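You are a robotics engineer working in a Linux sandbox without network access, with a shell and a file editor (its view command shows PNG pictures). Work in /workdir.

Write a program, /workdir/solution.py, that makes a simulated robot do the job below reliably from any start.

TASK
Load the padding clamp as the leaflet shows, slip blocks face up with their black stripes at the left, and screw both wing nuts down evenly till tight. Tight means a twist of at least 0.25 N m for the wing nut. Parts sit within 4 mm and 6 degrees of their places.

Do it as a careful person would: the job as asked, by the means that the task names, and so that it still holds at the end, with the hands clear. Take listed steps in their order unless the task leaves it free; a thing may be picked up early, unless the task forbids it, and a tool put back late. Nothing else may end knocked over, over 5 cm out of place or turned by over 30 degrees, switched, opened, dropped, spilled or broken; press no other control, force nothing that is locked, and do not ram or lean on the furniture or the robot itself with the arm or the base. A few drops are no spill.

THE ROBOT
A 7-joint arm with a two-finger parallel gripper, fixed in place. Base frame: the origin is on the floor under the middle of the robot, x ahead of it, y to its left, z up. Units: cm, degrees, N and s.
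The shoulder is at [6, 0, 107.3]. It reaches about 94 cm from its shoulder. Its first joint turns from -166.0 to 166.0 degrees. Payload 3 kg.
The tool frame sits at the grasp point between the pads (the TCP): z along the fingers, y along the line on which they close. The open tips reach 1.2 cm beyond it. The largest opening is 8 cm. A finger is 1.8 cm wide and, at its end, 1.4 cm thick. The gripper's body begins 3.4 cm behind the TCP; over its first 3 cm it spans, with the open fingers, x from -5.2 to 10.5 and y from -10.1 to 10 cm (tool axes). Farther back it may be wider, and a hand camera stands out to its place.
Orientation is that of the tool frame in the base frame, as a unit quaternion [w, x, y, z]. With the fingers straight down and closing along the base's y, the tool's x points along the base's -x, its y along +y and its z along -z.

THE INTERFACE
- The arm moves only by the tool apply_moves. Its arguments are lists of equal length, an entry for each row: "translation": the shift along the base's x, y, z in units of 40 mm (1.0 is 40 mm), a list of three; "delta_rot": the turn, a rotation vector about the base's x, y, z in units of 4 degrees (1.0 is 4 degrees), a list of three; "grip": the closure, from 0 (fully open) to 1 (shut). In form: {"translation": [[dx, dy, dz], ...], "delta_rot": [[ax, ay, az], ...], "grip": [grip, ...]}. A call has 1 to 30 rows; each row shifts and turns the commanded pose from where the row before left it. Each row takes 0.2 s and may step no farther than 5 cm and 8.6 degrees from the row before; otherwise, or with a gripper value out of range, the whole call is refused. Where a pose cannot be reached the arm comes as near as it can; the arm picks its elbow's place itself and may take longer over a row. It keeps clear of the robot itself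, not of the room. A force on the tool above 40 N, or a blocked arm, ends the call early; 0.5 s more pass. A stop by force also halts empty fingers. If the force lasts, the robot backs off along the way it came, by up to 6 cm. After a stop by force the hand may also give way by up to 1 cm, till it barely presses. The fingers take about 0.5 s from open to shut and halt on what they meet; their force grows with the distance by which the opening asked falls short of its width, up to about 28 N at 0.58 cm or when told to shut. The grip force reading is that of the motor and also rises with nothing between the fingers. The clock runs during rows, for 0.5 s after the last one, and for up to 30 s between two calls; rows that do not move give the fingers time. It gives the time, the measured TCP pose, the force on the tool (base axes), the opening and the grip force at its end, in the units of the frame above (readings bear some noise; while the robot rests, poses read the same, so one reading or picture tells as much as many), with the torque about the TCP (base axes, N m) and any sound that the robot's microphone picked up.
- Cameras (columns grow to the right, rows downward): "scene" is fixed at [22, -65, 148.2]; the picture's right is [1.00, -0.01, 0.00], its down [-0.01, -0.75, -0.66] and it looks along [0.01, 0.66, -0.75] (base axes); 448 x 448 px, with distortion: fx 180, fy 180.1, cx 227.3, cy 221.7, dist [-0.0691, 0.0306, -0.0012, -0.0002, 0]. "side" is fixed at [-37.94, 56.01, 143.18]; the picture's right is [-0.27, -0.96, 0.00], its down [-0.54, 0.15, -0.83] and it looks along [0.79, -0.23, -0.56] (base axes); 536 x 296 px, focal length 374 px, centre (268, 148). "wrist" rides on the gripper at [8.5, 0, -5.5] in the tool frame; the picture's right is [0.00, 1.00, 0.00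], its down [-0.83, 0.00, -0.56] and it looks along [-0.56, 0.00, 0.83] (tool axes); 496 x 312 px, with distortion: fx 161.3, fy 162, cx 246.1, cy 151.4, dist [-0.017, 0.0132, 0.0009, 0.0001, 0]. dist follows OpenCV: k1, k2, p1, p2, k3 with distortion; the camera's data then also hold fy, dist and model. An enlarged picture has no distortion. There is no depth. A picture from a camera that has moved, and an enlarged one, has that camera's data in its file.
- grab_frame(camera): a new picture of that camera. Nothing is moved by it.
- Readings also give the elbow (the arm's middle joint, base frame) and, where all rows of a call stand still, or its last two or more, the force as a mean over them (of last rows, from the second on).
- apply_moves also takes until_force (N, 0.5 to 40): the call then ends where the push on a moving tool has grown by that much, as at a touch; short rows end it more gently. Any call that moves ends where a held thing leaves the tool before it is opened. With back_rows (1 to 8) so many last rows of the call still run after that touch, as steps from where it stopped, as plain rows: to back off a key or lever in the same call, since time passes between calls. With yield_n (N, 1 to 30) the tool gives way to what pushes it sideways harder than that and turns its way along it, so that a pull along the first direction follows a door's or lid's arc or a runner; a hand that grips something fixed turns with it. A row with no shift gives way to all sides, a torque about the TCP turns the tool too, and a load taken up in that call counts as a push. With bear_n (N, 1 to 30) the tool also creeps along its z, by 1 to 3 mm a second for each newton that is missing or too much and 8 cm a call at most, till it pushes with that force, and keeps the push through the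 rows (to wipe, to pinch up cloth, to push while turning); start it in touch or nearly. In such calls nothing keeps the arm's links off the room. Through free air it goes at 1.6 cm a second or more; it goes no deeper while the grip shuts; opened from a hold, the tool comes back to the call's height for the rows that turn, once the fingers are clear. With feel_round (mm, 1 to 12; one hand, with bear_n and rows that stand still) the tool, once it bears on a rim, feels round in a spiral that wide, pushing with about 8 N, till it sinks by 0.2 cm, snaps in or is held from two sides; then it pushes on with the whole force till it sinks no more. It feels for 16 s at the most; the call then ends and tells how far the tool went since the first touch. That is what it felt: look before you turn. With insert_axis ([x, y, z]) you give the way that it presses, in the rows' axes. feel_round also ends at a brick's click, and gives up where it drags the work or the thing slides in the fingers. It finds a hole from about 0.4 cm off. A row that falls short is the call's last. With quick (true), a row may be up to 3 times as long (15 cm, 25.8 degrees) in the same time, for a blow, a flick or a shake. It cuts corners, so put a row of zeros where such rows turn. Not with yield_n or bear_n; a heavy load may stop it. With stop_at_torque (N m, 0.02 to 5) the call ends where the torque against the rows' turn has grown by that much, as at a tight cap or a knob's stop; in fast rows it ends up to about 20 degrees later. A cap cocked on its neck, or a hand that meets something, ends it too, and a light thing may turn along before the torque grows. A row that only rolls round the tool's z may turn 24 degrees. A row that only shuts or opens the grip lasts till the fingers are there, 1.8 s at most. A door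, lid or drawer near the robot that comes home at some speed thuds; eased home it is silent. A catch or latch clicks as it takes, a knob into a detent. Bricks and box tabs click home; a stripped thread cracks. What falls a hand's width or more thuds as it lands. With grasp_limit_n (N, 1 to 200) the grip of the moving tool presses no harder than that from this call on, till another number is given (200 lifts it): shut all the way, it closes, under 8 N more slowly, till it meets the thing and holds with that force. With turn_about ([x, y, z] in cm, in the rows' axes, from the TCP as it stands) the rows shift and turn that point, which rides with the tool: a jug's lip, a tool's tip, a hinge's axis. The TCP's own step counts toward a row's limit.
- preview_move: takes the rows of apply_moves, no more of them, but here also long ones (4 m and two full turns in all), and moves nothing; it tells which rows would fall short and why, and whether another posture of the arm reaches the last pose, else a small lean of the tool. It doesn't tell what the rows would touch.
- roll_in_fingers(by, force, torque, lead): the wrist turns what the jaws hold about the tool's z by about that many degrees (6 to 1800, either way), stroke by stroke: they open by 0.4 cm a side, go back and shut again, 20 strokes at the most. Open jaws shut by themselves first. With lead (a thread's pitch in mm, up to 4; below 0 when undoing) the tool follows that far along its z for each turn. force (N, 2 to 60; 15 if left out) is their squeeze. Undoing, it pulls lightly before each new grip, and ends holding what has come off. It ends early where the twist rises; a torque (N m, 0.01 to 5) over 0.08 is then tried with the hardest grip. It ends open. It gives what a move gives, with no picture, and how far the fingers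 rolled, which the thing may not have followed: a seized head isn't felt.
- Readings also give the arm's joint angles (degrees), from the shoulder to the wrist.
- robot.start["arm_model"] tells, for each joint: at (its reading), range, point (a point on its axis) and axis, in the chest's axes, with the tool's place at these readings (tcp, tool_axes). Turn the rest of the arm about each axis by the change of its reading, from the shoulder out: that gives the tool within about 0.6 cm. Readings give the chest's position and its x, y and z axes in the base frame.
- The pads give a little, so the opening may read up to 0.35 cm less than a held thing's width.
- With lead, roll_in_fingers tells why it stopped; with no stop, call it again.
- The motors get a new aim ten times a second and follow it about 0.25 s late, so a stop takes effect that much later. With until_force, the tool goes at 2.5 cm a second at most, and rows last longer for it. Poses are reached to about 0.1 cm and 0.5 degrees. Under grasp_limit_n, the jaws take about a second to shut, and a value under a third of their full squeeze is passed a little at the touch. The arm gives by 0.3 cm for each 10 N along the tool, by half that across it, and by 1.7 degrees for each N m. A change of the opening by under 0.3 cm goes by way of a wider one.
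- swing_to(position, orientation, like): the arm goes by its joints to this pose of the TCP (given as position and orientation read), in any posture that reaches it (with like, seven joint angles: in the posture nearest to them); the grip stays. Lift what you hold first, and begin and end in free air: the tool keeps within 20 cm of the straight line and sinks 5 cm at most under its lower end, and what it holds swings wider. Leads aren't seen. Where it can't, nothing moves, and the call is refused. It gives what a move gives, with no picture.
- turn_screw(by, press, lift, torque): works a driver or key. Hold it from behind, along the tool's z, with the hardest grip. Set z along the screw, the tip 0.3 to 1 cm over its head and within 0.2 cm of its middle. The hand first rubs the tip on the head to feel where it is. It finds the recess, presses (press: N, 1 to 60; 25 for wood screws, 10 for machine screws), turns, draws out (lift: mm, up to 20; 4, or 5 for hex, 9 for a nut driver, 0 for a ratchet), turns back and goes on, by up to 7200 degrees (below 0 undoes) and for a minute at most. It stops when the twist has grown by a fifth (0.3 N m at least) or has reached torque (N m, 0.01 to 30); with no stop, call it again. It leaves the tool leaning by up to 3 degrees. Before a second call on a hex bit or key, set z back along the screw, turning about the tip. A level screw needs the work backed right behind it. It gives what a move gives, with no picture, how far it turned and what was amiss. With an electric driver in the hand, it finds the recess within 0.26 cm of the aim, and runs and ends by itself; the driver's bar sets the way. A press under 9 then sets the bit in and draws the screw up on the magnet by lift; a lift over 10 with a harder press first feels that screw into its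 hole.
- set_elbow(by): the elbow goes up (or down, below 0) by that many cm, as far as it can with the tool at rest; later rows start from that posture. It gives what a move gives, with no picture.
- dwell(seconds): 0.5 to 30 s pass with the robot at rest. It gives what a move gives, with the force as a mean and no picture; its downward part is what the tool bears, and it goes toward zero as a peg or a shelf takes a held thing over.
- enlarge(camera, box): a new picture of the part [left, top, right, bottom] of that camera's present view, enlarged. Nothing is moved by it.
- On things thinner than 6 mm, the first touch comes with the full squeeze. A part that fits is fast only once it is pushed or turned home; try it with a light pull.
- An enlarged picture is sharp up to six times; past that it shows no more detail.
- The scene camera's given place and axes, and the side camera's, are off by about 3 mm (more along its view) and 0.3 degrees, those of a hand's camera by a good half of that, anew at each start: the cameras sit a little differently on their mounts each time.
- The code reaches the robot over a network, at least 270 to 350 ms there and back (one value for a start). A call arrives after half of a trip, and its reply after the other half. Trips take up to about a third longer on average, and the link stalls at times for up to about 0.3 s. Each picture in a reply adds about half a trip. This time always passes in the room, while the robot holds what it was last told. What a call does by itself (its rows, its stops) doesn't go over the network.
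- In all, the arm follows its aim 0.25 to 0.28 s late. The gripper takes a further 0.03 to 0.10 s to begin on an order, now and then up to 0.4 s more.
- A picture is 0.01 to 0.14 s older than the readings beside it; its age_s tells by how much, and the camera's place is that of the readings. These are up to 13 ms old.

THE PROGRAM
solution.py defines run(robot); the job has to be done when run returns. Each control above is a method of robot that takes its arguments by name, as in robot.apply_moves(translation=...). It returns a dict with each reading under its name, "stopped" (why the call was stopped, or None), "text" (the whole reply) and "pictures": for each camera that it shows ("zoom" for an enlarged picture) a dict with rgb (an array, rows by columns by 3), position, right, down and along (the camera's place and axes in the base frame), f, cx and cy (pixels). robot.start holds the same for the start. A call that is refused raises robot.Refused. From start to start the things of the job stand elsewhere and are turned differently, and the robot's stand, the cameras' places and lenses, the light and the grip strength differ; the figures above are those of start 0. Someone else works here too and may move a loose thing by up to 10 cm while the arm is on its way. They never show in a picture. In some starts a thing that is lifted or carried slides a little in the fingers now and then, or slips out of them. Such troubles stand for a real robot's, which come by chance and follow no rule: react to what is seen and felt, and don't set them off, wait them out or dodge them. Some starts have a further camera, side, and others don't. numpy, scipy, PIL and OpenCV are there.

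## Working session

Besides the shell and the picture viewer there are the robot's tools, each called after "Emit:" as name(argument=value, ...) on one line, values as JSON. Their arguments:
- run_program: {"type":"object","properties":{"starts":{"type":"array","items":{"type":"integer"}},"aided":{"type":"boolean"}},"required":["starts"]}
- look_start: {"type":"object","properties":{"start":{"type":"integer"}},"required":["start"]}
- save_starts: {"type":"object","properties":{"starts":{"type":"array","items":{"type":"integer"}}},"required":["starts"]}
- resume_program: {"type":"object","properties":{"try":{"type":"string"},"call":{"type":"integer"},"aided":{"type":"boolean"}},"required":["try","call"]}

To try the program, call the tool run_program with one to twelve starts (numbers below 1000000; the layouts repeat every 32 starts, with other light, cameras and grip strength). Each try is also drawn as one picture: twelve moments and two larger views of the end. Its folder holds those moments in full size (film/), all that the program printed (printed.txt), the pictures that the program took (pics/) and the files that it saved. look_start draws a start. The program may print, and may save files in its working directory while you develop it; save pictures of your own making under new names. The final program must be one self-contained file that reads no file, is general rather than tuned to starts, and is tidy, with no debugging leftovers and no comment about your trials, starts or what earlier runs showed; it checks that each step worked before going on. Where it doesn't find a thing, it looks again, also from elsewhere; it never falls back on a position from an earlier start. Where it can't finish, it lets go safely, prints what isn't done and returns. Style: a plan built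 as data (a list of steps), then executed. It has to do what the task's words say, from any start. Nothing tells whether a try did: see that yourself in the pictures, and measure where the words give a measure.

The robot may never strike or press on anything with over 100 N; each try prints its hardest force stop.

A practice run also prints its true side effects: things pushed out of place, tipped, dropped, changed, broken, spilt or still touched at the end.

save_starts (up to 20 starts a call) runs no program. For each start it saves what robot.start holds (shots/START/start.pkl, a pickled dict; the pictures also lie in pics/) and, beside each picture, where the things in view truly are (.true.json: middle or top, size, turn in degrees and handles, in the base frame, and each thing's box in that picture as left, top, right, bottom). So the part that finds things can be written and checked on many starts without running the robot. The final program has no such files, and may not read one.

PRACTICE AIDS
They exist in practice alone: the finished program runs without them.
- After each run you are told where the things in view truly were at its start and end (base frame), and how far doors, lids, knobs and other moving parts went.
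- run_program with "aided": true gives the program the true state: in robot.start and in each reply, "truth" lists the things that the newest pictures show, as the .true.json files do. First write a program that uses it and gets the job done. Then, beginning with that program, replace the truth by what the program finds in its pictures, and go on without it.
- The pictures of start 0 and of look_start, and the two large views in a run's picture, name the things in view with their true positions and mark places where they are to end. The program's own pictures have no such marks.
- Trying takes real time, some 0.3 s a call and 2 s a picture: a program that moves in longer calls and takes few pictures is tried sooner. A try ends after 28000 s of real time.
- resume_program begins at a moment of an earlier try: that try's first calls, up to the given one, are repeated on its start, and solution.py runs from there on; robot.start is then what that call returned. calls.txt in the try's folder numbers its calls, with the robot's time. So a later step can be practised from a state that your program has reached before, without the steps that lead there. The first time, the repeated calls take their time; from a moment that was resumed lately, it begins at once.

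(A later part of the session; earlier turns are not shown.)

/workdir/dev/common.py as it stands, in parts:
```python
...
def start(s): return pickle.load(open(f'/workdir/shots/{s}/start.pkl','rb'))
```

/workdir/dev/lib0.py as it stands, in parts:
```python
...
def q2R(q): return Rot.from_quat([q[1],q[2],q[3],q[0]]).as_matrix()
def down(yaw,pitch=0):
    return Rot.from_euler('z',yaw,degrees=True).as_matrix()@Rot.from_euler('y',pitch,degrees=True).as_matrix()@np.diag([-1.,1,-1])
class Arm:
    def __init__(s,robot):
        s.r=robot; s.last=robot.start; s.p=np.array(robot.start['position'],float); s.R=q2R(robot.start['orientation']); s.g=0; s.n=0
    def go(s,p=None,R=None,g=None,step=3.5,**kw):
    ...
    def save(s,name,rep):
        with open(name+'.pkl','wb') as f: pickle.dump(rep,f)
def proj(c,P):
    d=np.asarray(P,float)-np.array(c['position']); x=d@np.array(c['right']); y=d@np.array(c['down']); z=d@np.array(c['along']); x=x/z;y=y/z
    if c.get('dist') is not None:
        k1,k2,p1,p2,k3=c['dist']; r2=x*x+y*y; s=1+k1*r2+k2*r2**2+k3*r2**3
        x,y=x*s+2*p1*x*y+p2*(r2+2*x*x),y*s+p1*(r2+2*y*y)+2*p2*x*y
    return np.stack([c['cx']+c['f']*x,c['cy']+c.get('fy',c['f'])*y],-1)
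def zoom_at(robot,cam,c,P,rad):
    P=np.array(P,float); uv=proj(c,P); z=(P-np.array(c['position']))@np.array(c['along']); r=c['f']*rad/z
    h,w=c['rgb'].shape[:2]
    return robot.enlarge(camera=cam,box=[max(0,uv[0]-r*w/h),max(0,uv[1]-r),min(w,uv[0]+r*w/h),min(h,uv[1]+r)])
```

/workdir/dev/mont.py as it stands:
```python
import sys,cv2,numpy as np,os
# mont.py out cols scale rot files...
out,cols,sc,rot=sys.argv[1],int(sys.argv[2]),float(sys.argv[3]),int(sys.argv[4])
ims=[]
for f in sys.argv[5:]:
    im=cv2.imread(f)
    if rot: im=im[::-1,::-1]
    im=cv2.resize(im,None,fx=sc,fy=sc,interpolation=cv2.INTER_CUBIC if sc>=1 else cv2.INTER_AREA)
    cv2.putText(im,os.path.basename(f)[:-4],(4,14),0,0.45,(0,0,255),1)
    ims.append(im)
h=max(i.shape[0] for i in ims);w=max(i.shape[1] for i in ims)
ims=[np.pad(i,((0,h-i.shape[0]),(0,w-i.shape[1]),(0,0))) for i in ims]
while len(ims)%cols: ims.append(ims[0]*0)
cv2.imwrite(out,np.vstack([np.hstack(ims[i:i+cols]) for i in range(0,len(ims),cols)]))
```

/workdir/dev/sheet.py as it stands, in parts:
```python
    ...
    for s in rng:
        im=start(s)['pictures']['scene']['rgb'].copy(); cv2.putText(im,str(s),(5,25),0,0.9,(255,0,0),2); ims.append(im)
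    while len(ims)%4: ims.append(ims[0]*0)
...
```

```bash
cd /workdir/dev; cat > hand.py <<'E'
import pickle,glob,cv2
from lib0 import *
log=pickle.load(open(sorted(glob.glob('../runs/*/log.pkl'))[-1],'rb'))
ims=[]
for (r,zz),ax in zip(log[:2],(0,1)):
    c=zz['pictures']['zoom'];R=q2R(r['orientation']);T=np.array(r['position']);s=28
    X,Z=np.meshgrid(np.arange(-13*s,13*s)/s,np.arange(-22*s,3*s)/s)
    Pn=T+X[...,None]*R[:,ax]+Z[...,None]*R[:,2]+(8.5*R[:,0] if ax else 0)
    uv=proj(c,Pn).astype(np.float32);im=cv2.remap(c['rgb'],uv[...,0],uv[...,1],cv2.INTER_CUBIC)
    for k in range(-12,13,2): cv2.line(im,((k+13)*s,0),((k+13)*s,25*s),(255,0,0) if k==0 else (0,160,255),1);cv2.putText(im,str(k),((k+13)*s,12),0,.4,(255,0,0))
    for k in range(-20,3,2): cv2.line(im,(0,(k+22)*s),(26*s,(k+22)*s),(255,0,0) if k==0 else (0,160,255),1);cv2.putText(im,str(k),(0,(k+22)*s),0,.4,(255,0,0))
    ims.append(im)
cv2.imwrite('m1.png',np.hstack(ims)[...,::-1])
E
python3 hand.py
```

```text
(no output)
```

View /workdir/dev/m1.png

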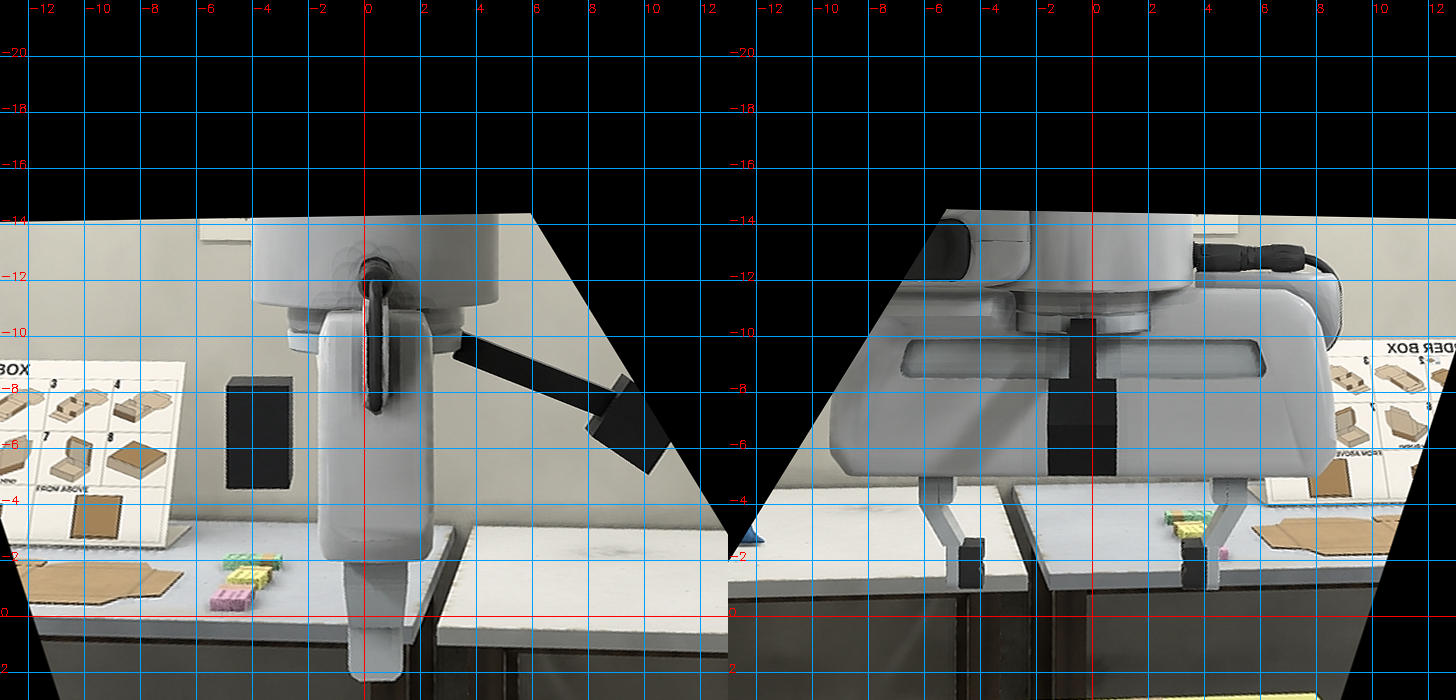

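```bash
cd /workdir; cat dev/lib0.py > solution.py; cat >> solution.py <<'E'
def run(robot):
    a=Arm(robot)
    T={t['name']:t for t in robot.start['truth']}
    c=T['padding clamp']; yaw=c['yaw']+90; C=np.array(c['centre']); C[2]=76
    u=np.array([np.cos(np.radians(c['yaw'])),np.sin(np.radians(c['yaw'])),0]); v=np.array([-u[1],u[0],0]); z=np.array([0,0,1.])
    log=[]
    def look(P,R,tg):
        a.go(P,R); r=robot.dwell(seconds=.5)
        w=robot.grab_frame(camera='wrist'); log.append((r,w)); w=w['pictures']['wrist']
        for Q,rad in tg:
            try: log.append((r,zoom_at(robot,'wrist',w,Q,rad)))
            except Exception as e: print(e)
    def over(Q,h,R): return np.array(Q)+h*z-R@np.array([8.5,0,-5.5])
    a.go(C-12*v+28*z,down(yaw),0)
    B=np.array(T['brown clamp bar']['centre']); R=down(yaw+10,25); look(over(B,24,R),R,[(B,8)])
    Y=np.array(T['yellow slip block']['centre']); look(over(Y,24,R),R,[(Y,5)])
    N=np.array([32.4,68.1,77]); R=down(yaw,25); look(over(N,22,R),R,[(N,2)])
    R=down(yaw-90,0); a.go(N+18*z-4*u,R); look(N+4*z-8*u,R,[(N,1.6)])
    look(N+2.5*z-0*u-2*v,R,[(N,1.6)])
    a.go(N+20*z-4*u-6*v)
    look(C-34*u+8*v+24*z,down(yaw-90,-20),[(C-21*u+14*v+13*z,15)])
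    a.save('log',log)
E
```

```text
(no output)
```

Emit:
run_program(starts=[1], aided=true)

```text
start 1: the program ran to its end; ended at 32 s after 27 calls; force stops 0; side effects: none; picture: runs/007_start1/film.png
truly, at the start (base frame, cm): yellow slip block middle [28.4, 60.6, 76.8], turned -35.0 degrees; pink slip block middle [24.4, 50.7, 76.8], turned -33.0 degrees; white slip block middle [63.2, 14.3, 76.8], turned -65.0 degrees; green slip block middle [65.6, 25.4, 76.8], turned 138.0 degrees; plywood pressing board middle [80.3, 30.5, 76.8], turned -17.0 degrees; brown clamp bar middle [43.4, 30.9, 76.7], turned 145.0 degrees; wing nut middle [32.4, 68.1, 77.0], turned 46.0 degrees; wing nut middle [32.0, 75.9, 77.0], turned 60.0 degrees; padding clamp middle [47.5, 44.7, 81.9], turned -45.0 degrees; leaflet middle [59.4, 56.6, 89.3], turned -45.0 degrees
truly, at the end (base frame, cm): yellow slip block middle [28.4, 60.6, 76.8], turned -35.0 degrees; pink slip block middle [24.4, 50.7, 76.8], turned -33.0 degrees; white slip block middle [63.2, 14.3, 76.8], turned -65.0 degrees; green slip block middle [65.6, 25.4, 76.8], turned 138.0 degrees; plywood pressing board middle [80.3, 30.5, 76.8], turned -17.0 degrees; brown clamp bar middle [43.4, 30.9, 76.7], turned 145.0 degrees; wing nut middle [32.4, 68.1, 77.0], turned 46.0 degrees; wing nut middle [32.0, 75.9, 77.0], turned 60.0 degrees; white booklet parcel middle [52.1, 92.8, 97.7], turned 131.0 degrees; brown tape roll middle [33.1, 96.3, 78.1], turned 135.0 degrees; square white offcut middle [30.8, 96.9, 76.0], its own corners [[39.7, 96.1, 76.0], [31.8, 105.8, 76.0], [21.9, 97.8, 76.0], [29.7, 88.1, 76.0]], 100% lying open; leaflet middle [59.4, 56.6, 89.3], turned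 -45.0 degrees; padding clamp middle [47.5, 44.7, 81.9], turned -45.0 degrees; white booklet parcel middle [55.2, 96.4, 92.0], turned 131.0 degrees; white booklet parcel middle [53.5, 96.2, 85.6], turned 137.0 degrees; white booklet parcel middle [52.0, 94.8, 79.2], turned 133.0 degrees
go [ 39.01  36.21 104.  ] -> [39.07, 36.19, 103.89] None [0.8, 0.1, 0.4] [0.0, 0.02, -0.03] 8.02 0.0 [38.8, -7.8, 8.7, 132.5, 1.3, 55.2, 1.8] 2.0
go [46.49 35.31 92.12] -> [46.6, 35.45, 92.02] None [0.7, 0.6, -0.3] [-0.01, -0.02, 0.04] 8.02 0.1 [36.8, 23.0, 6.6, 107.7, -7.7, 74.2, -8.0] 3.9
go [31.49 65.01 92.22] -> [31.5, 65.13, 92.14] None [0.0, 0.4, 0.5] [0.03, 0.03, -0.01] 8.02 0.1 [60.4, 58.8, 14.1, 47.5, -5.8, 98.6, 15.8] 9.2
go [36.2  71.9  90.42] -> [32.17, 66.19, 91.83] None [-0.5, 0.7, 0.5] [0.0, 0.0, 0.0] 8.02 0.1 [63.1, 70.5, 13.0, 26.3, -5.7, 107.8, 16.0] 12.7
go [29.57 70.93 95.  ] -> [25.55, 65.19, 96.36] None [0.1, 0.1, -0.5] [-0.01, -0.01, 0.02] 8.02 0.0 [75.6, 30.8, -3.2, 90.3, 3.3, 62.1, 109.0] 18.5
go [26.74 73.76 81.  ] -> [22.71, 67.96, 82.5] None [-0.1, -0.1, 0.1] [0.01, 0.01, 0.01] 8.02 0.1 [77.2, 45.8, -1.7, 86.7, 3.4, 50.7, 111.3] 20.3
go [30.99 66.69 79.5 ] -> [26.96, 60.84, 80.93] None [-0.4, 0.4, 0.2] [0.02, -0.04, 0.04] 8.02 0.1 [74.0, 38.8, -3.5, 102.4, 5.3, 42.1, 104.7] 24.1
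go [25.33 66.69 97.  ] -> [21.3, 60.94, 98.44] None [0.4, 0.3, -0.9] [-0.04, 0.01, -0.02] 8.02 0.1 [78.1, 20.3, -2.8, 103.6, 2.8, 59.3, 111.5] 28.4
go [ 29.12  74.4  100.  ] -> [25.01, 68.53, 101.39] None [0.1, 0.2, -0.4] [0.02, 0.01, -0.02] 8.02 0.1 [82.3, 45.2, -6.5, 58.3, -9.9, 90.8, 116.5] 29.9
```

```bash
cd /workdir/dev; cat > meas.py <<'E'
import pickle,glob,cv2
from lib0 import *
log=pickle.load(open(sorted(glob.glob('../runs/*/log.pkl'))[-1],'rb'))
Z=[z['pictures']['zoom'] for r,z in log if 'zoom' in z['pictures']]
def rect(c,O,ex,ey,xr,yr,s,g):
    X,Y=np.meshgrid(np.arange(xr[0]*s,xr[1]*s)/s,-np.arange(-yr[1]*s,-yr[0]*s)/s)
    uv=(proj(c,np.array(O)+X[...,None]*ex+Y[...,None]*ey)-.5).astype(np.float32);im=cv2.remap(c['rgb'],uv[...,0],uv[...,1],cv2.INTER_CUBIC)
    o=im.copy()
    for k in np.arange(np.ceil(xr[0]/g),xr[1]/g)*g: x=int((k-xr[0])*s);cv2.line(o,(x,0),(x,9999),(0,120,255),1);cv2.putText(im,'%g'%k,(x,12),0,.35,(255,0,0))
    for k in np.arange(np.ceil(yr[0]/g),yr[1]/g)*g: y=int((yr[1]-k)*s);cv2.line(o,(0,y),(9999,y),(0,120,255),1);cv2.putText(im,'%g'%k,(0,y),0,.35,(255,0,0))
    return cv2.addWeighted(im,.7,o,.3,0)
def ax(a): a=np.radians(a);return np.array([np.cos(a),np.sin(a),0]),np.array([-np.sin(a),np.cos(a),0])
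z=np.array([0,0,1.])
ims=[rect(Z[0],[43.4,30.9,77.4],*ax(145),(-12.5,12.5),(-2,2),36,1),rect(Z[1],[28.4,60.6,77.6],*ax(-35),(-7.5,7.5),(-3.2,3.2),60,1),
rect(Z[2],[32.4,68.1,77.1],*ax(46),(-2.5,2.5),(-1.5,1.5),90,.5),rect(Z[3],[32.4,68.1,76],ax(46)[0],z,(-2.5,2.5),(-.6,2.4),90,.5),rect(Z[4],[32.4,68.1,76],ax(46)[0],z,(-2.5,2.5),(-.6,2.4),90,.5)]
u,v=ax(-45)
L=rect(Z[5],np.array([47.5,44.7,76])-21*u,v,z,(2,28),(-1,28),26,2)
out=np.zeros((1080,1600,3),np.uint8)
for im,(y,x) in zip(ims+[L],((0,0),(150,0),(540,0),(540,450),(810,450),(0,910))): out[y:y+im.shape[0],x:x+im.shape[1]]=im
cv2.imwrite('m1.png',out[...,::-1])
E
python3 meas.py
```

```text
(no output)
```

View /workdir/dev/m1.png

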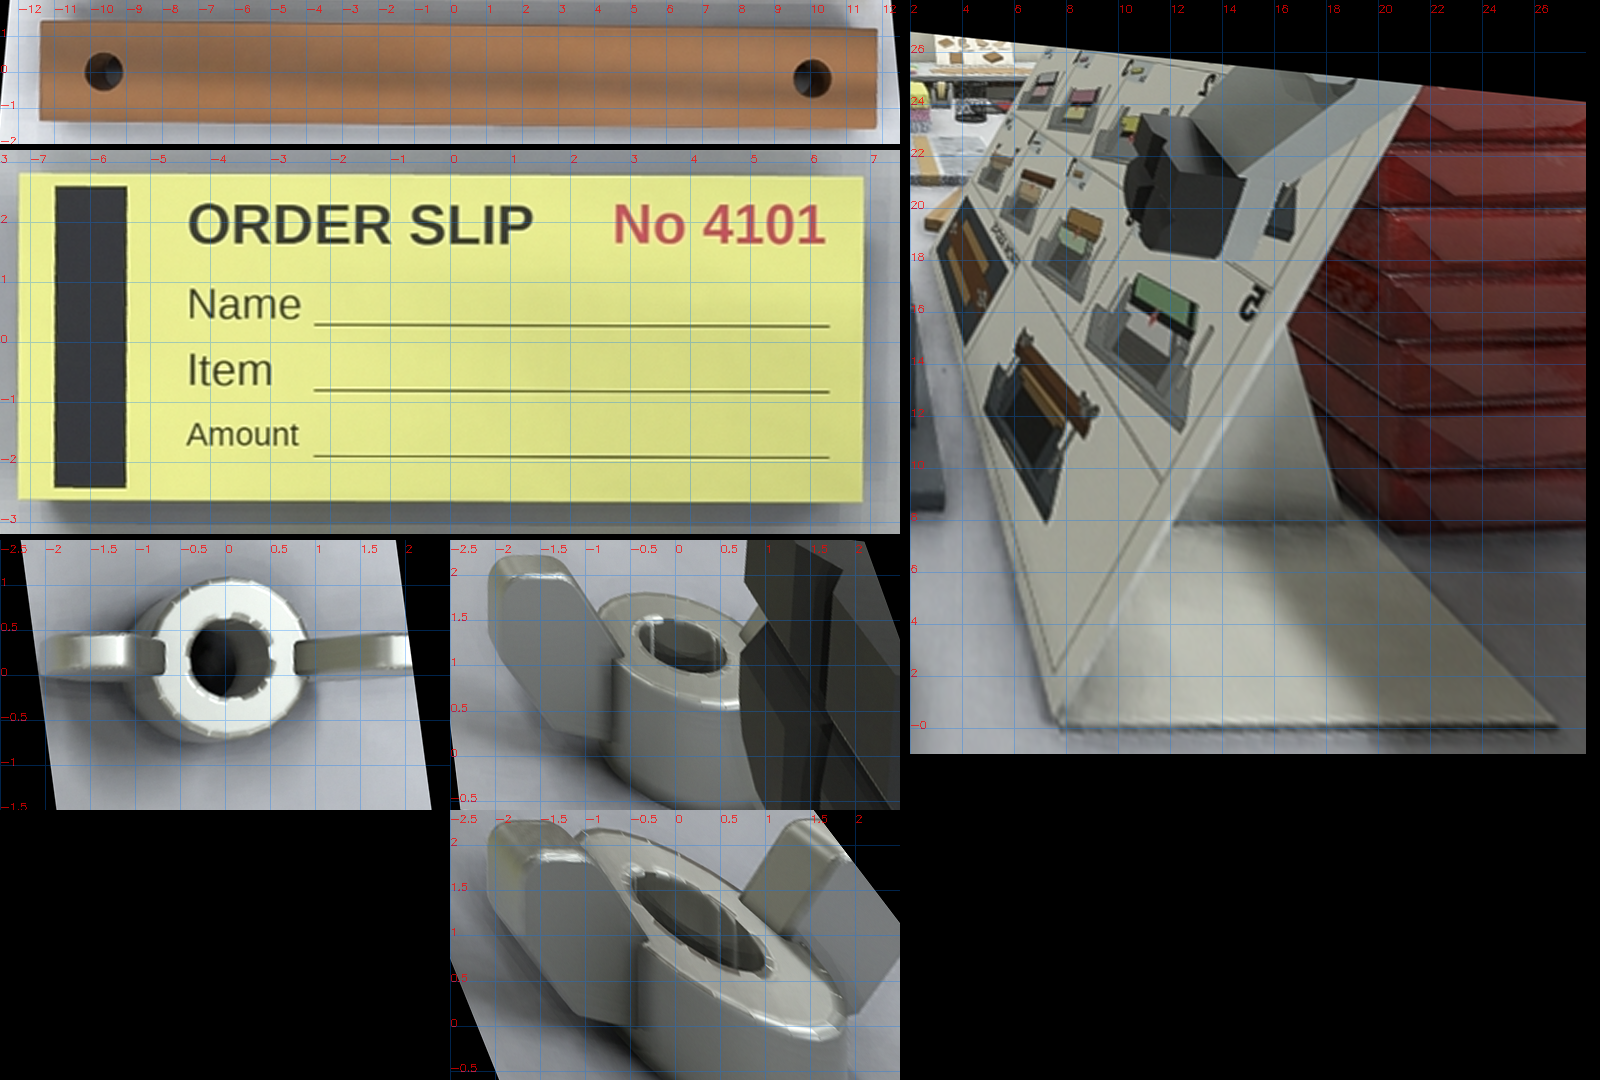

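```bash
cd /workdir; cat > dev/lib1.py <<'E'
import numpy as np, pickle
from scipy.spatial.transform import Rotation as Rot
Z=np.array([0,0,1.])
def q2R(q): return Rot.from_quat([q[1],q[2],q[3],q[0]]).as_matrix()
def down(yaw,pitch=0):
    return Rot.from_euler('z',yaw,degrees=True).as_matrix()@Rot.from_euler('y',pitch,degrees=True).as_matrix()@np.diag([-1.,1,-1])
def ax(a): a=np.radians(a);return np.array([np.cos(a),np.sin(a),0])
def wrap(a,c=0): return (a-c+180)%360-180+c
def proj(c,P):
    d=np.asarray(P,float)-np.array(c['position']); x=d@np.array(c['right']); y=d@np.array(c['down']); z=d@np.array(c['along']); x=x/z;y=y/z
    return np.stack([c['cx']+c['f']*x,c['cy']+c.get('fy',c['f'])*y],-1)
def zoom_at(robot,cam,c,P,rad):
    P=np.array(P,float); uv=proj(c,P); z=(P-np.array(c['position']))@np.array(c['along']); r=c['f']*rad/z
    h,w=c['rgb'].shape[:2]
    return robot.enlarge(camera=cam,box=[max(0,uv[0]-r*w/h),max(0,uv[1]-r),min(w,uv[0]+r*w/h),min(h,uv[1]+r)])
class Arm:
    def __init__(s,robot):
        s.r=robot; s.l=robot.start if 'position' in robot.start else robot.dwell(seconds=.5); s.g=0 if s.l['finger_force']<3 else 1; s.q=False
        s.yaw=0; s.sync(s.l); s.yaw=wrap(s.yaw,s.l['joint angles'][0]-s.l['joint angles'][6])
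    def sync(s,l):
        s.l=l; s.p=np.array(l['position']); s.R=q2R(l['orientation']); y=s.R[:,1]; s.yaw=wrap(np.degrees(np.arctan2(y[1],y[0]))-90,s.yaw); s.pitch=np.degrees(np.arcsin(s.R[2,0]))
    def show(s,tag=''):
        l=s.l; print(tag,l['position'],'y%.1f p%.1f r%.1f'%(s.yaw,s.pitch,np.degrees(s.R[2,1])),l['stopped'],'F',l['wrist_force'],'T',l['ft_torque'],'w',l['gripper_width'],l['finger_force'],'j7',l['joint angles'][6],l['time_s'],{k:v for k,v in l.items() if k not in ('stopped','text','time_s','position','orientation','wrist_force','ft_torque','gripper_width','finger_force','joint angles','elbow',"joints allow a turn about the tool's z of",'chest position','chest axes','truth','pictures')} or '')
    def go(s,p=None,yaw=None,pitch=None,g=None,step=3.5,rstep=8,still=0,**kw):
        p=s.p if p is None else np.array(p,float); yaw=s.yaw if yaw is None else yaw; pitch=s.pitch if pitch is None else pitch; g=s.g if g is None else g
        n=int(max(1,np.ceil(np.linalg.norm(p-s.p)/step),np.ceil(np.hypot(yaw-s.yaw,pitch-s.pitch)/rstep)))
        Rs=[s.R]+[down(s.yaw+(yaw-s.yaw)*i/n,s.pitch+(pitch-s.pitch)*i/n) for i in range(1,n+1)]
        tr=[list((p-s.p)/n/4)]*n+[[0,0,0]]*still; ro=[list(Rot.from_matrix(b@a.T).as_rotvec(degrees=True)/4) for a,b in zip(Rs,Rs[1:])]+[[0,0,0]]*still
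        y0=s.yaw
        for k in range(0,len(tr),30):
            l=s.r.apply_moves(translation=tr[k:k+30],delta_rot=ro[k:k+30],grip=[g]*len(tr[k:k+30]),**kw)
            if l['stopped']: break
        s.g=g; s.yaw=yaw if not l['stopped'] else (yaw+y0)/2; s.sync(l); s.show('go %s ->'%np.round(p,2)); return l
    def grip(s,w,**kw):
        s.g=1-w/8; s.sync(s.r.apply_moves(translation=[[0,0,0]]*3,delta_rot=[[0,0,0]]*3,grip=[s.g]*3,**kw)); s.show('grip')
E
cat dev/lib1.py > solution.py; cat >> solution.py <<'E'
def run(robot):
    a=Arm(robot); sc=robot.start['pictures']['side']
    def truth(): return {t['name']:t for t in robot.grab_frame(camera='wrist')['truth']}
    T={t['name']:t for t in robot.start['truth']}
    c=T['padding clamp']; cy=c['yaw']; C=np.array(c['centre']); C[2]=76
    u=ax(cy);v=ax(cy+90)
    for i,(name,tilt,off) in enumerate((('yellow slip block',28,2.5),('pink slip block',20,1),('white slip block',12,0),('green slip block',0,0),('plywood pressing board',0,0),('brown clamp bar',0,0))):
        print('==',name)
        t=T[name];P=np.array(t['centre']);P[2]=76; az=np.degrees(np.arctan2(P[1],P[0]-6))
        y=min((wrap(t['yaw']+k,az+45) for k in (0,180)),key=lambda y:abs(y-az-45))
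        y2=wrap(y-t['yaw']+cy,cy+135) if i<4 else y+(cy-y+90)%180-90
        G=P-off*ax(y)+1.55*Z
        a.go([*a.p[:2],max(a.p[2],94)],g=0.1)
        a.go(G+17*Z,y,tilt); a.go(G+4*Z); T=truth(); a.go(G,until_force=8,step=.6); a.grip(0)
        a.go(G+15*Z); print(truth()[name])
        H=C-off*ax(y2)+1.55*Z; top=9.5 if i<5 else 12.3
        a.go(H+15*Z,y2,tilt); a.go(H+top*Z,y2,tilt,still=2);a.go(H+top*Z,y2,tilt,still=2);a.go(H+top*Z,y2,tilt,still=2); print(truth()[name])
        a.go(H+(1.6*(i+1)-.4)*Z,y2,tilt,until_force=5,step=.4); print(truth()[name]); zoom_at(robot,'side',sc,C+9*Z,11)
        a.grip(6.6 if i<5 else 4); a.go(H+15*Z); T=truth();print(T[name])
E
```

```text
(no output)
```

Emit:
run_program(starts=[0], aided=true)

```text
start 0: the program ran to its end; ended at 170 s after 114 calls; force stops 0; side effects: none; picture: runs/008_start0/film.png
truly, at the start (base frame, cm): yellow slip block middle [31.4, 52.1, 76.8], turned -50.0 degrees; pink slip block middle [21.8, 50.1, 76.8], turned -47.0 degrees; white slip block middle [63.9, 9.0, 76.8], turned 132.0 degrees; green slip block middle [66.6, 19.8, 76.8], turned -34.0 degrees; plywood pressing board middle [77.2, 23.0, 76.8], turned -52.0 degrees; brown clamp bar middle [37.4, 33.1, 76.7], turned -40.0 degrees; wing nut middle [35.6, 62.6, 77.0], turned 99.0 degrees; wing nut middle [24.3, 70.2, 77.0], turned 168.0 degrees; padding clamp middle [47.5, 37.6, 81.9], turned -45.0 degrees
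truly, at the end (base frame, cm): yellow slip block middle [47.4, 37.7, 78.4], turned -45.0 degrees; pink slip block middle [47.6, 37.7, 80.0], turned -45.0 degrees; white slip block middle [47.6, 37.7, 81.6], turned -45.0 degrees; green slip block middle [47.6, 37.6, 83.2], turned -46.0 degrees; plywood pressing board middle [47.3, 37.6, 84.8], turned -45.0 degrees; brown clamp bar middle [37.4, 33.1, 76.7], turned -40.0 degrees; wing nut middle [35.6, 62.6, 77.0], turned 99.0 degrees; wing nut middle [24.3, 70.2, 77.0], turned 168.0 degrees; padding clamp middle [47.5, 37.6, 81.9], turned -45.0 degrees; leaflet middle [59.4, 49.5, 89.3], turned -45.0 degrees; red wrapped booklet pack middle [70.1, 63.9, 91.3], turned 133.0 degrees; red wrapped booklet pack middle [70.4, 63.9, 94.7], turned 135.0 degrees; red wrapped booklet pack middle [70.0, 64.1, 87.9], turned 135.0 degrees; red wrapped booklet pack middle [70.3, 63.8, 98.1], turned 135.0 degrees; red wrapped booklet pack middle [70.0, 64.0, 84.5], turned 132.0 degrees; red wrapped booklet pack middle [70.3, 64.0, 81.1], turned 132.0 degrees
line, as far along as the tool got F [-1.8, -1.9, 4.1] T [0.25, -0.24, -0.01] w 7.15 0.1 j7 -81.0 152.8 {'stopped in row 2': "the force on the tool changed by as much as was asked; the commanded pose now lies on the row's line, as far along as the tool got"}
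grip [37.55, 33.41, 81.9] y140.0 p-0.2 r-1.8 None F [0.1, -0.2, 3.1] T [0.23, -0.19, -0.03] w 0.01 22.0 j7 -81.1 154.6 {'mean force': [-0.54, -0.62, 3.59]}
go [37.4  33.1  92.55] -> [37.36, 33.07, 92.47] y140.0 p-0.1 r0.3 None F [-0.4, -0.2, 0.1] T [-0.01, 0.01, 0.04] w 0.01 22.1 j7 -95.0 156.2 
{'name': 'brown clamp bar', 'centre': [37.4, 33.1, 76.7], 'size': [23.2, 2.8, 1.4], 'yaw': -40.0, 'tilt': 0, 'foot_top_z': [76.0, 77.4]}
go [47.5  37.6  92.55] -> [47.55, 37.62, 92.63] y134.8 p-0.0 r0.3 None F [0.4, -0.8, -0.3] T [0.01, -0.02, 0.0] w 0.01 21.6 j7 -86.3 158.3 
go [47.5  37.6  89.85] -> [47.49, 37.54, 89.86] y135.0 p0.0 r0.1 None F [-0.1, 0.4, 0.4] T [0.04, -0.01, 0.02] w 0.01 21.8 j7 -84.8 159.8 {'mean force': [0.18, 0.4, -0.32]}
go [47.5  37.6  89.85] -> [47.47, 37.65, 89.87] y135.0 p0.0 r0.1 None F [-0.3, 0.0, 0.1] T [-0.01, 0.01, -0.02] w 0.01 22.2 j7 -84.7 161.2 {'mean force': [-0.28, 0.09, -0.02]}
go [47.5  37.6  89.85] -> [47.48, 37.52, 89.77] y135.0 p0.0 r0.1 None F [-0.1, -0.3, -1.1] T [0.02, -0.03, 0.01] w 0.01 22.1 j7 -84.8 162.6 {'mean force': [0.2, 0.14, -0.48]}
{'name': 'brown clamp bar', 'centre': [37.4, 33.1, 76.7], 'size': [23.2, 2.8, 1.4], 'yaw': -40.0, 'tilt': 0, 'foot_top_z': [76.0, 77.4]}
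go [47.5  37.6  86.75] -> [47.52, 37.65, 86.83] y135.0 p0.0 r-0.5 stopped in row 8: the force on the tool changed by as much as was asked; the commanded pose now lies on the row's line, as far along as the tool got F [0.0, 0.1, 0.4] T [0.04, -0.02, 0.03] w 0.01 21.6 j7 -82.8 165.9 {'stopped in row 8': "the force on the tool changed by as much as was asked; the commanded pose now lies on the row's line, as far along as the tool got"}
{'name': 'brown clamp bar', 'centre': [37.4, 33.1, 76.7], 'size': [23.2, 2.8, 1.4], 'yaw': -40.0, 'tilt': 0, 'foot_top_z': [76.0, 77.4]}
grip [47.52, 37.65, 86.84] y135.0 p0.0 r-0.5 None F [0.6, -0.5, 0.3] T [-0.01, 0.0, -0.01] w 3.98 0.0 j7 -82.8 168.5 {'mean force': [-0.04, 0.07, 0.34]}
go [47.5  37.6  92.55] -> [47.48, 37.64, 92.52] y135.0 p-0.0 r0.3 None F [-0.2, -0.2, -0.7] T [0.03, -0.02, -0.01] w 3.98 0.0 j7 -86.1 169.8 
{'name': 'brown clamp bar', 'centre': [37.4, 33.1, 76.7], 'size': [23.2, 2.8, 1.4], 'yaw': -40.0, 'tilt': 0, 'foot_top_z': [76.0, 77.4]}
```

```bash
cd /workdir; sed -e "s/: the force on the tool changed[^F]*F/ STOP F/; s/{'stopped in.*//; s/'size': [^]]*], //; s/None //; s/{'mean force': /m/" runs/008_start0/printed.txt | cut -c1-170 | sed -n '1,42p;96,101p'; python3 dev/mont.py dev/m1.png 3 1 0 runs/008_start0/pics/*zoom.png
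```

```text
== yellow slip block
go [ 39.9    9.67 111.33] -> [39.9, 9.68, 111.33] y-0.0 p0.0 r0.0 F [-0.3, -0.3, 0.6] T [0.0, -0.02, -0.02] w 7.19 0.2 j7 15.3 1.1 m[-0.02, 0.1, 0.32]}
go [33.01 50.18 94.55] -> [33.07, 50.23, 94.49] y130.1 p28.0 r0.1 F [-0.2, 0.3, 0.0] T [-0.01, 0.05, -0.03] w 7.19 0.1 j7 -42.1 5.4 
go [33.01 50.18 81.55] -> [32.85, 50.2, 81.47] y129.9 p27.9 r0.1 F [-0.7, -1.2, -0.5] T [-0.02, 0.01, 0.02] w 7.19 0.1 j7 -33.2 7.2 
go [33.01 50.18 77.55] -> [33.04, 50.14, 77.69] y130.0 p28.2 r-0.3 F [-0.3, 0.3, 0.0] T [-0.02, 0.02, 0.01] w 7.19 0.0 j7 -30.6 10.0 
grip [33.05, 50.13, 77.7] y129.9 p28.2 r-0.1 F [0.2, 0.1, -0.6] T [-0.03, -0.02, 0.02] w 5.35 27.9 j7 -30.6 11.7 m[0.03, 0.17, 0.18]}
go [33.01 50.18 92.55] -> [32.96, 50.16, 92.43] y130.0 p27.8 r0.0 F [0.3, -1.3, -1.2] T [-0.04, 0.02, 0.02] w 5.35 28.3 j7 -40.4 13.5 
{'name': 'yellow slip block', 'centre': [31.2, 52.2, 91.6], 'yaw': -50.0, 'tilt': 0, 'foot_top_z': [90.7, 92.4]}
go [49.27 35.83 92.55] -> [49.26, 35.74, 92.6] y134.9 p28.1 r-0.1 F [-0.2, -0.3, -1.1] T [-0.03, -0.02, 0.02] w 5.35 27.8 j7 -59.3 16.3 
go [49.27 35.83 87.05] -> [49.29, 35.95, 87.09] y134.9 p28.1 r-0.1 F [-0.3, 0.4, -1.3] T [-0.01, -0.06, -0.03] w 5.35 28.3 j7 -53.8 17.9 m[0.33, 0.06, -1.35]}
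go [49.27 35.83 87.05] -> [49.3, 35.81, 87.05] y135.0 p27.8 r0.3 F [-0.6, 0.2, -1.3] T [-0.01, -0.04, -0.01] w 5.35 27.6 j7 -54.4 19.3 m[-0.19, -0.06, -0.58]}
go [49.27 35.83 87.05] -> [49.18, 35.82, 87.02] y134.9 p28.2 r-0.0 F [0.3, -0.9, -0.9] T [-0.01, -0.03, 0.01] w 5.35 27.4 j7 -53.6 20.7 m[-0.05, 0.2, -0.98]}
{'name': 'yellow slip block', 'centre': [47.3, 37.7, 86.1], 'yaw': -45.0, 'tilt': 0, 'foot_top_z': [85.3, 86.9]}
go [49.27 35.83 78.75] -> [49.26, 35.81, 79.3] y135.4 p27.9 r0.1 stopped in row 21 STOP F [0.8, -0.1, 1.1] T [0.05, -0.04, -0.07] w 5.35 28.1 j7 -47.4 26.4 
{'name': 'yellow slip block', 'centre': [47.4, 37.7, 78.4], 'yaw': -45.0, 'tilt': 0, 'foot_top_z': [77.6, 79.2]}
grip [49.16, 35.82, 79.32] y135.4 p27.9 r0.1 F [0.8, 0.0, 0.9] T [0.01, -0.02, 0.0] w 6.56 0.0 j7 -47.3 28.9 m[-0.07, 0.01, 0.11]}
go [49.27 35.83 92.55] -> [49.24, 35.77, 92.6] y135.3 p27.8 r0.2 F [0.0, -0.4, 0.7] T [-0.02, -0.03, -0.01] w 6.56 0.0 j7 -60.2 30.5 
{'name': 'yellow slip block', 'centre': [47.4, 37.7, 78.4], 'yaw': -45.0, 'tilt': 0, 'foot_top_z': [77.6, 79.2]}
== pink slip block
go [49.24 35.77 94.  ] -> [49.31, 35.82, 94.0] y135.3 p27.8 r0.2 F [0.0, 0.2, -0.5] T [0.0, 0.01, -0.01] w 7.18 0.1 j7 -61.5 32.5 
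go [22.48 49.37 94.55] -> [22.46, 49.43, 94.53] y133.1 p20.0 r-0.7 F [-1.0, 0.4, 0.5] T [-0.03, 0.0, -0.02] w 7.18 0.0 j7 -39.6 35.1 
go [22.48 49.37 81.55] -> [22.56, 49.31, 81.44] y132.9 p20.1 r0.3 F [-0.7, 1.1, -0.1] T [0.01, -0.01, 0.0] w 7.18 0.1 j7 -29.2 36.7 
go [22.48 49.37 77.55] -> [22.48, 49.39, 77.58] y132.9 p19.7 r-0.1 F [0.2, 0.3, 0.2] T [-0.02, 0.01, 0.01] w 7.18 0.0 j7 -25.9 39.6 
grip [22.48, 49.36, 77.55] y132.9 p19.7 r-0.1 F [0.2, -0.6, 0.4] T [0.0, 0.05, 0.01] w 5.36 28.4 j7 -25.9 41.2 m[0.02, -0.11, 0.23]}
go [22.48 49.37 92.55] -> [22.45, 49.37, 92.55] y132.8 p19.7 r0.1 F [0.4, 0.6, -0.7] T [0.0, 0.03, 0.0] w 5.36 27.6 j7 -38.3 43.1 
{'name': 'pink slip block', 'centre': [21.8, 50.1, 91.8], 'yaw': -47.0, 'tilt': 0, 'foot_top_z': [91.0, 92.6]}
go [48.21 36.89 92.55] -> [48.25, 36.87, 92.56] y134.9 p20.3 r-0.2 F [0.2, 1.0, -1.0] T [-0.02, 0.0, 0.0] w 5.36 27.5 j7 -65.1 46.2 
go [48.21 36.89 87.05] -> [48.1, 36.9, 86.94] y134.9 p19.9 r0.1 F [-0.7, 0.1, -0.7] T [0.02, 0.0, -0.03] w 5.36 28.6 j7 -60.8 47.8 m[-0.26, 0.37, -1.44]}
go [48.21 36.89 87.05] -> [48.2, 36.85, 87.1] y135.3 p20.0 r0.1 F [-0.1, 0.7, -1.1] T [-0.01, -0.03, 0.01] w 5.36 27.8 j7 -61.4 49.2 m[-0.39, 0.26, -1.11]}
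go [48.21 36.89 87.05] -> [48.2, 36.85, 87.06] y134.8 p20.0 r0.0 F [-0.9, 0.0, -0.9] T [0.0, 0.0, -0.01] w 5.36 28.1 j7 -61.0 50.6 m[0.35, 0.07, -0.58]}
{'name': 'pink slip block', 'centre': [47.5, 37.6, 86.3], 'yaw': -45.0, 'tilt': 0, 'foot_top_z': [85.5, 87.2]}
go [48.21 36.89 80.35] -> [48.3, 36.94, 80.76] y134.9 p19.9 r0.1 stopped in row 17 STOP F [-0.6, -0.5, -0.6] T [0.0, 0.02, -0.01] w 5.36 28.1 j7 -55.3 55.6 
{'name': 'pink slip block', 'centre': [47.6, 37.6, 80.0], 'yaw': -45.0, 'tilt': 0, 'foot_top_z': [79.2, 80.8]}
grip [48.26, 36.94, 80.74] y134.8 p20.4 r-0.2 F [-0.4, 0.3, 0.5] T [-0.01, -0.02, 0.0] w 6.57 0.1 j7 -54.5 58.2 m[-0.01, -0.02, -0.03]}
go [48.21 36.89 92.55] -> [48.35, 36.94, 92.61] y134.9 p19.9 r-0.0 F [0.2, -0.4, 0.3] T [-0.01, 0.0, 0.03] w 6.57 0.0 j7 -66.0 59.8 
{'name': 'pink slip block', 'centre': [47.6, 37.6, 80.0], 'yaw': -45.0, 'tilt': 0, 'foot_top_z': [79.2, 80.8]}
== white slip block
go [48.35 36.94 94.  ] -> [48.24, 36.94, 93.95] y134.9 p19.9 r0.1 F [0.1, 0.1, -0.5] T [0.01, 0.03, -0.03] w 7.15 0.0 j7 -67.1 61.8 
go [63.9   9.   94.55] -> [63.98, 8.93, 94.55] y132.5 p12.2 r-0.1 F [0.5, 0.8, -0.5] T [0.01, 0.01, -0.01] w 7.15 0.0 j7 -108.0 64.5 
go [63.9   9.   81.55] -> [63.78, 9.08, 81.51] y132.4 p12.2 r0.3 F [-0.4, -0.3, -0.3] T [0.03, 0.02, 0.01] w 7.15 0.0 j7 -99.3 66.2 
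go [63.9   9.   77.55] -> [63.98, 8.99, 77.54] y132.3 p12.5 r-0.1 F [0.1, 0.8, 0.6] T [-0.02, -0.02, 0.0] w 7.15 0.0 j7 -97.6 69.0 
grip [63.96, 8.97, 77.54] y132.3 p12.5 r-0.1 F [-0.5, 0.2, 0.1] T [0.05, -0.02, -0.01] w 5.36 27.4 j7 -97.5 70.7 m[-0.2, -0.18, 0.2]}
grip [37.55, 33.41, 81.9] y140.0 p-0.2 r-1.8 F [0.1, -0.2, 3.1] T [0.23, -0.19, -0.03] w 0.01 22.0 j7 -81.1 154.6 m[-0.54, -0.62, 3.59]}
go [37.4  33.1  92.55] -> [37.36, 33.07, 92.47] y140.0 p-0.1 r0.3 F [-0.4, -0.2, 0.1] T [-0.01, 0.01, 0.04] w 0.01 22.1 j7 -95.0 156.2 
{'name': 'brown clamp bar', 'centre': [37.4, 33.1, 76.7], 'yaw': -40.0, 'tilt': 0, 'foot_top_z': [76.0, 77.4]}
go [47.5  37.6  92.55] -> [47.55, 37.62, 92.63] y134.8 p-0.0 r0.3 F [0.4, -0.8, -0.3] T [0.01, -0.02, 0.0] w 0.01 21.6 j7 -86.3 158.3 
go [47.5  37.6  89.85] -> [47.49, 37.54, 89.86] y135.0 p0.0 r0.1 F [-0.1, 0.4, 0.4] T [0.04, -0.01, 0.02] w 0.01 21.8 j7 -84.8 159.8 m[0.18, 0.4, -0.32]}
go [47.5  37.6  89.85] -> [47.47, 37.65, 89.87] y135.0 p0.0 r0.1 F [-0.3, 0.0, 0.1] T [-0.01, 0.01, -0.02] w 0.01 22.2 j7 -84.7 161.2 m[-0.28, 0.09, -0.02]}
```

View /workdir/dev/m1.png

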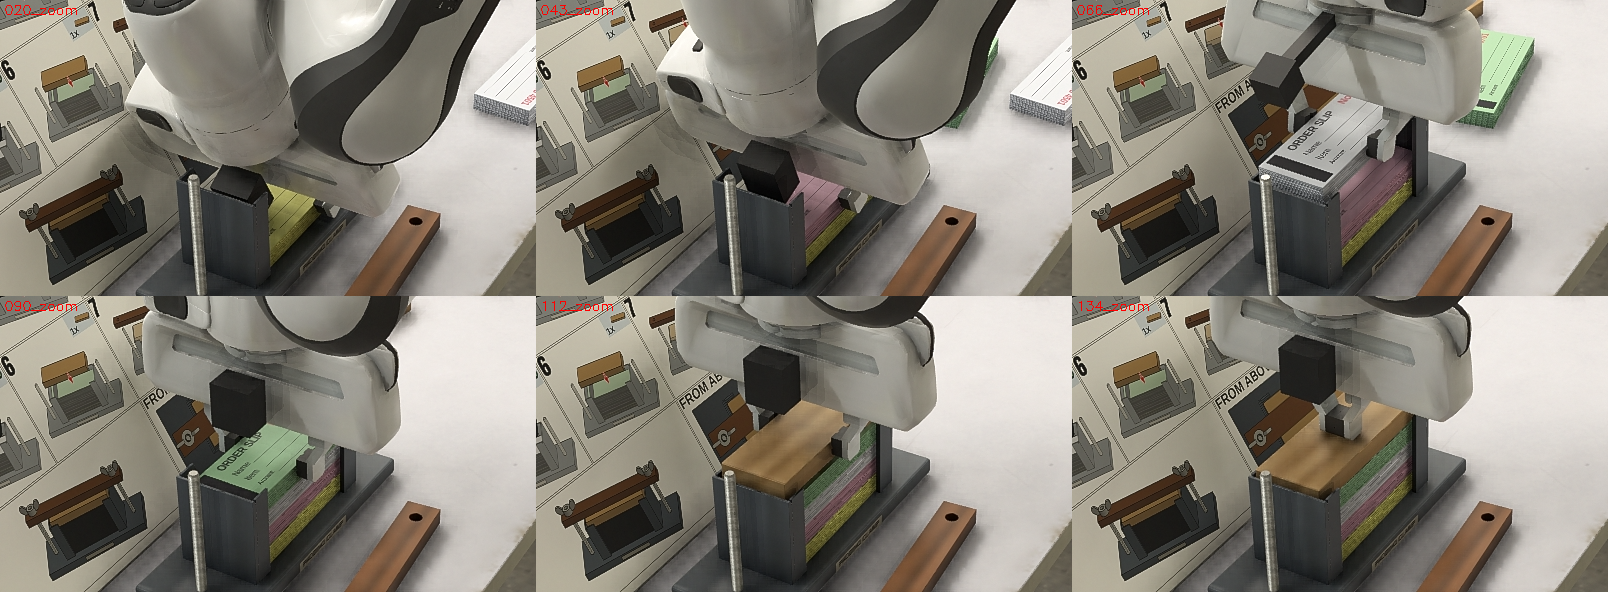

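```bash
cd /workdir; cat > dev/pp.sh <<'E'
sed -e "s/: the force on the tool changed[^F]*F/ STOP F/; s/{'stopped in.*//; s/'size': [^]]*], //g; s/None //; s/{'mean force': /m/; s/'name': //g; s/'centre': //g" $1 | cut -c1-${2:-190}
E
sh dev/pp.sh runs/008_start0/printed.txt | sed -n '47,52p'; grep -n -E " 14[0-9]\.[0-9] s" runs/008_start0/calls.txt
cat dev/lib1.py > solution.py; cat >> solution.py <<'E'
def run(robot):
    a=Arm(robot); sc=robot.grab_frame(camera='side')['pictures']['side']
    def truth(): return {t['name']:t for t in robot.grab_frame(camera='wrist')['truth']}
    T=truth(); cy=-45; C=np.array([47.5,37.6,76]); u=ax(cy);v=ax(cy+90)
    cmd=a.p.copy()
    for d,n in [(0,1)]*2+[(.002,1)]*4+[(.02,1)]*5+[(-.05,1)]*5+[(.1,1)]*4+[(0,5)]+[(-.3,1)]*3+[(0,5)]:
        l=robot.apply_moves(translation=[[d/4,0,0]]*n,delta_rot=[[0,0,0]]*n,grip=[.17]*n); cmd[0]+=d*n; a.sync(l)
        print(d,np.round(a.p-cmd,2),l['orientation'],l['time_s'])
    name='brown clamp bar';t=T[name];P=np.array(t['centre']);P[2]=76; y=140; off=4.8; y2=135;tilt=0
    G=P-off*ax(y)+1.4*Z
    a.go(G+17*Z,y,tilt,g=.45); a.go(G+8*Z,y,tilt); T=truth(); a.go(G,y,tilt,until_force=8,step=.6); a.grip(0)
    a.go(G+15*Z); print(truth()[name])
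    H=C-off*ax(y2)+1.4*Z; top=12.3
    a.go(H+15*Z,y2,tilt)
    for k in range(8):
        a.go(H+top*Z,y2,tilt,still=2)
        if np.linalg.norm((a.p-H)[:2])<.05 and abs(a.yaw-y2)<.2: break
    print(truth()[name]); 
    a.go(H+9.2*Z,y2,tilt,until_force=8,step=.3); print(truth()[name]); zoom_at(robot,'side',sc,C+9*Z,11)
    a.grip(4); a.go(H+15*Z); T=truth();print(T[name])
E
```

```text
go [47.5  37.6  87.05] -> [47.45, 37.59, 87.01] y-45.4 p12.3 r-0.0 F [-0.1, -0.3, -0.6] T [-0.02, 0.01, -0.01] w 5.36 27.9 j7 71.4 81.8 m[0.05, 0.08, -0.95]}
go [47.5  37.6  87.05] -> [47.55, 37.68, 87.0] y-44.9 p11.6 r-0.1 F [-0.7, 0.9, -1.4] T [0.02, 0.0, -0.02] w 5.36 27.4 j7 71.8 83.3 m[0.09, 0.44, -0.7]}
{'white slip block', [47.6, 37.6, 86.3], 'yaw': -45.0, 'tilt': 1, 'foot_top_z': [85.3, 87.2]}
go [47.5  37.6  81.95] -> [47.58, 37.62, 86.12] y-45.0 p11.5 r-0.1 stopped in row 4 STOP F [-0.1, -0.3, -0.9] T [-0.02, -0.01, 0.0] w 5.36 27.8 j7 70.7 85.4 
{'white slip block', [47.7, 37.5, 85.4], 'yaw': -45.0, 'tilt': 1, 'foot_top_z': [84.4, 86.3]}
grip [47.57, 37.62, 86.12] y-44.9 p11.5 r-0.1 F [0.8, -0.3, 0.3] T [-0.03, -0.03, -0.01] w 6.55 0.1 j7 70.7 88.0 m[-0.15, 0.03, -0.21]}
89:89 140.1 s grab_frame
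90:90 142.0 s apply_moves
91:91 142.3 s grab_frame
92:92 142.8 s enlarge
93:93 144.6 s apply_moves
94:94 145.8 s apply_moves
95:95 146.1 s grab_frame
96:96 147.8 s apply_moves
97:97 149.4 s apply_moves
```

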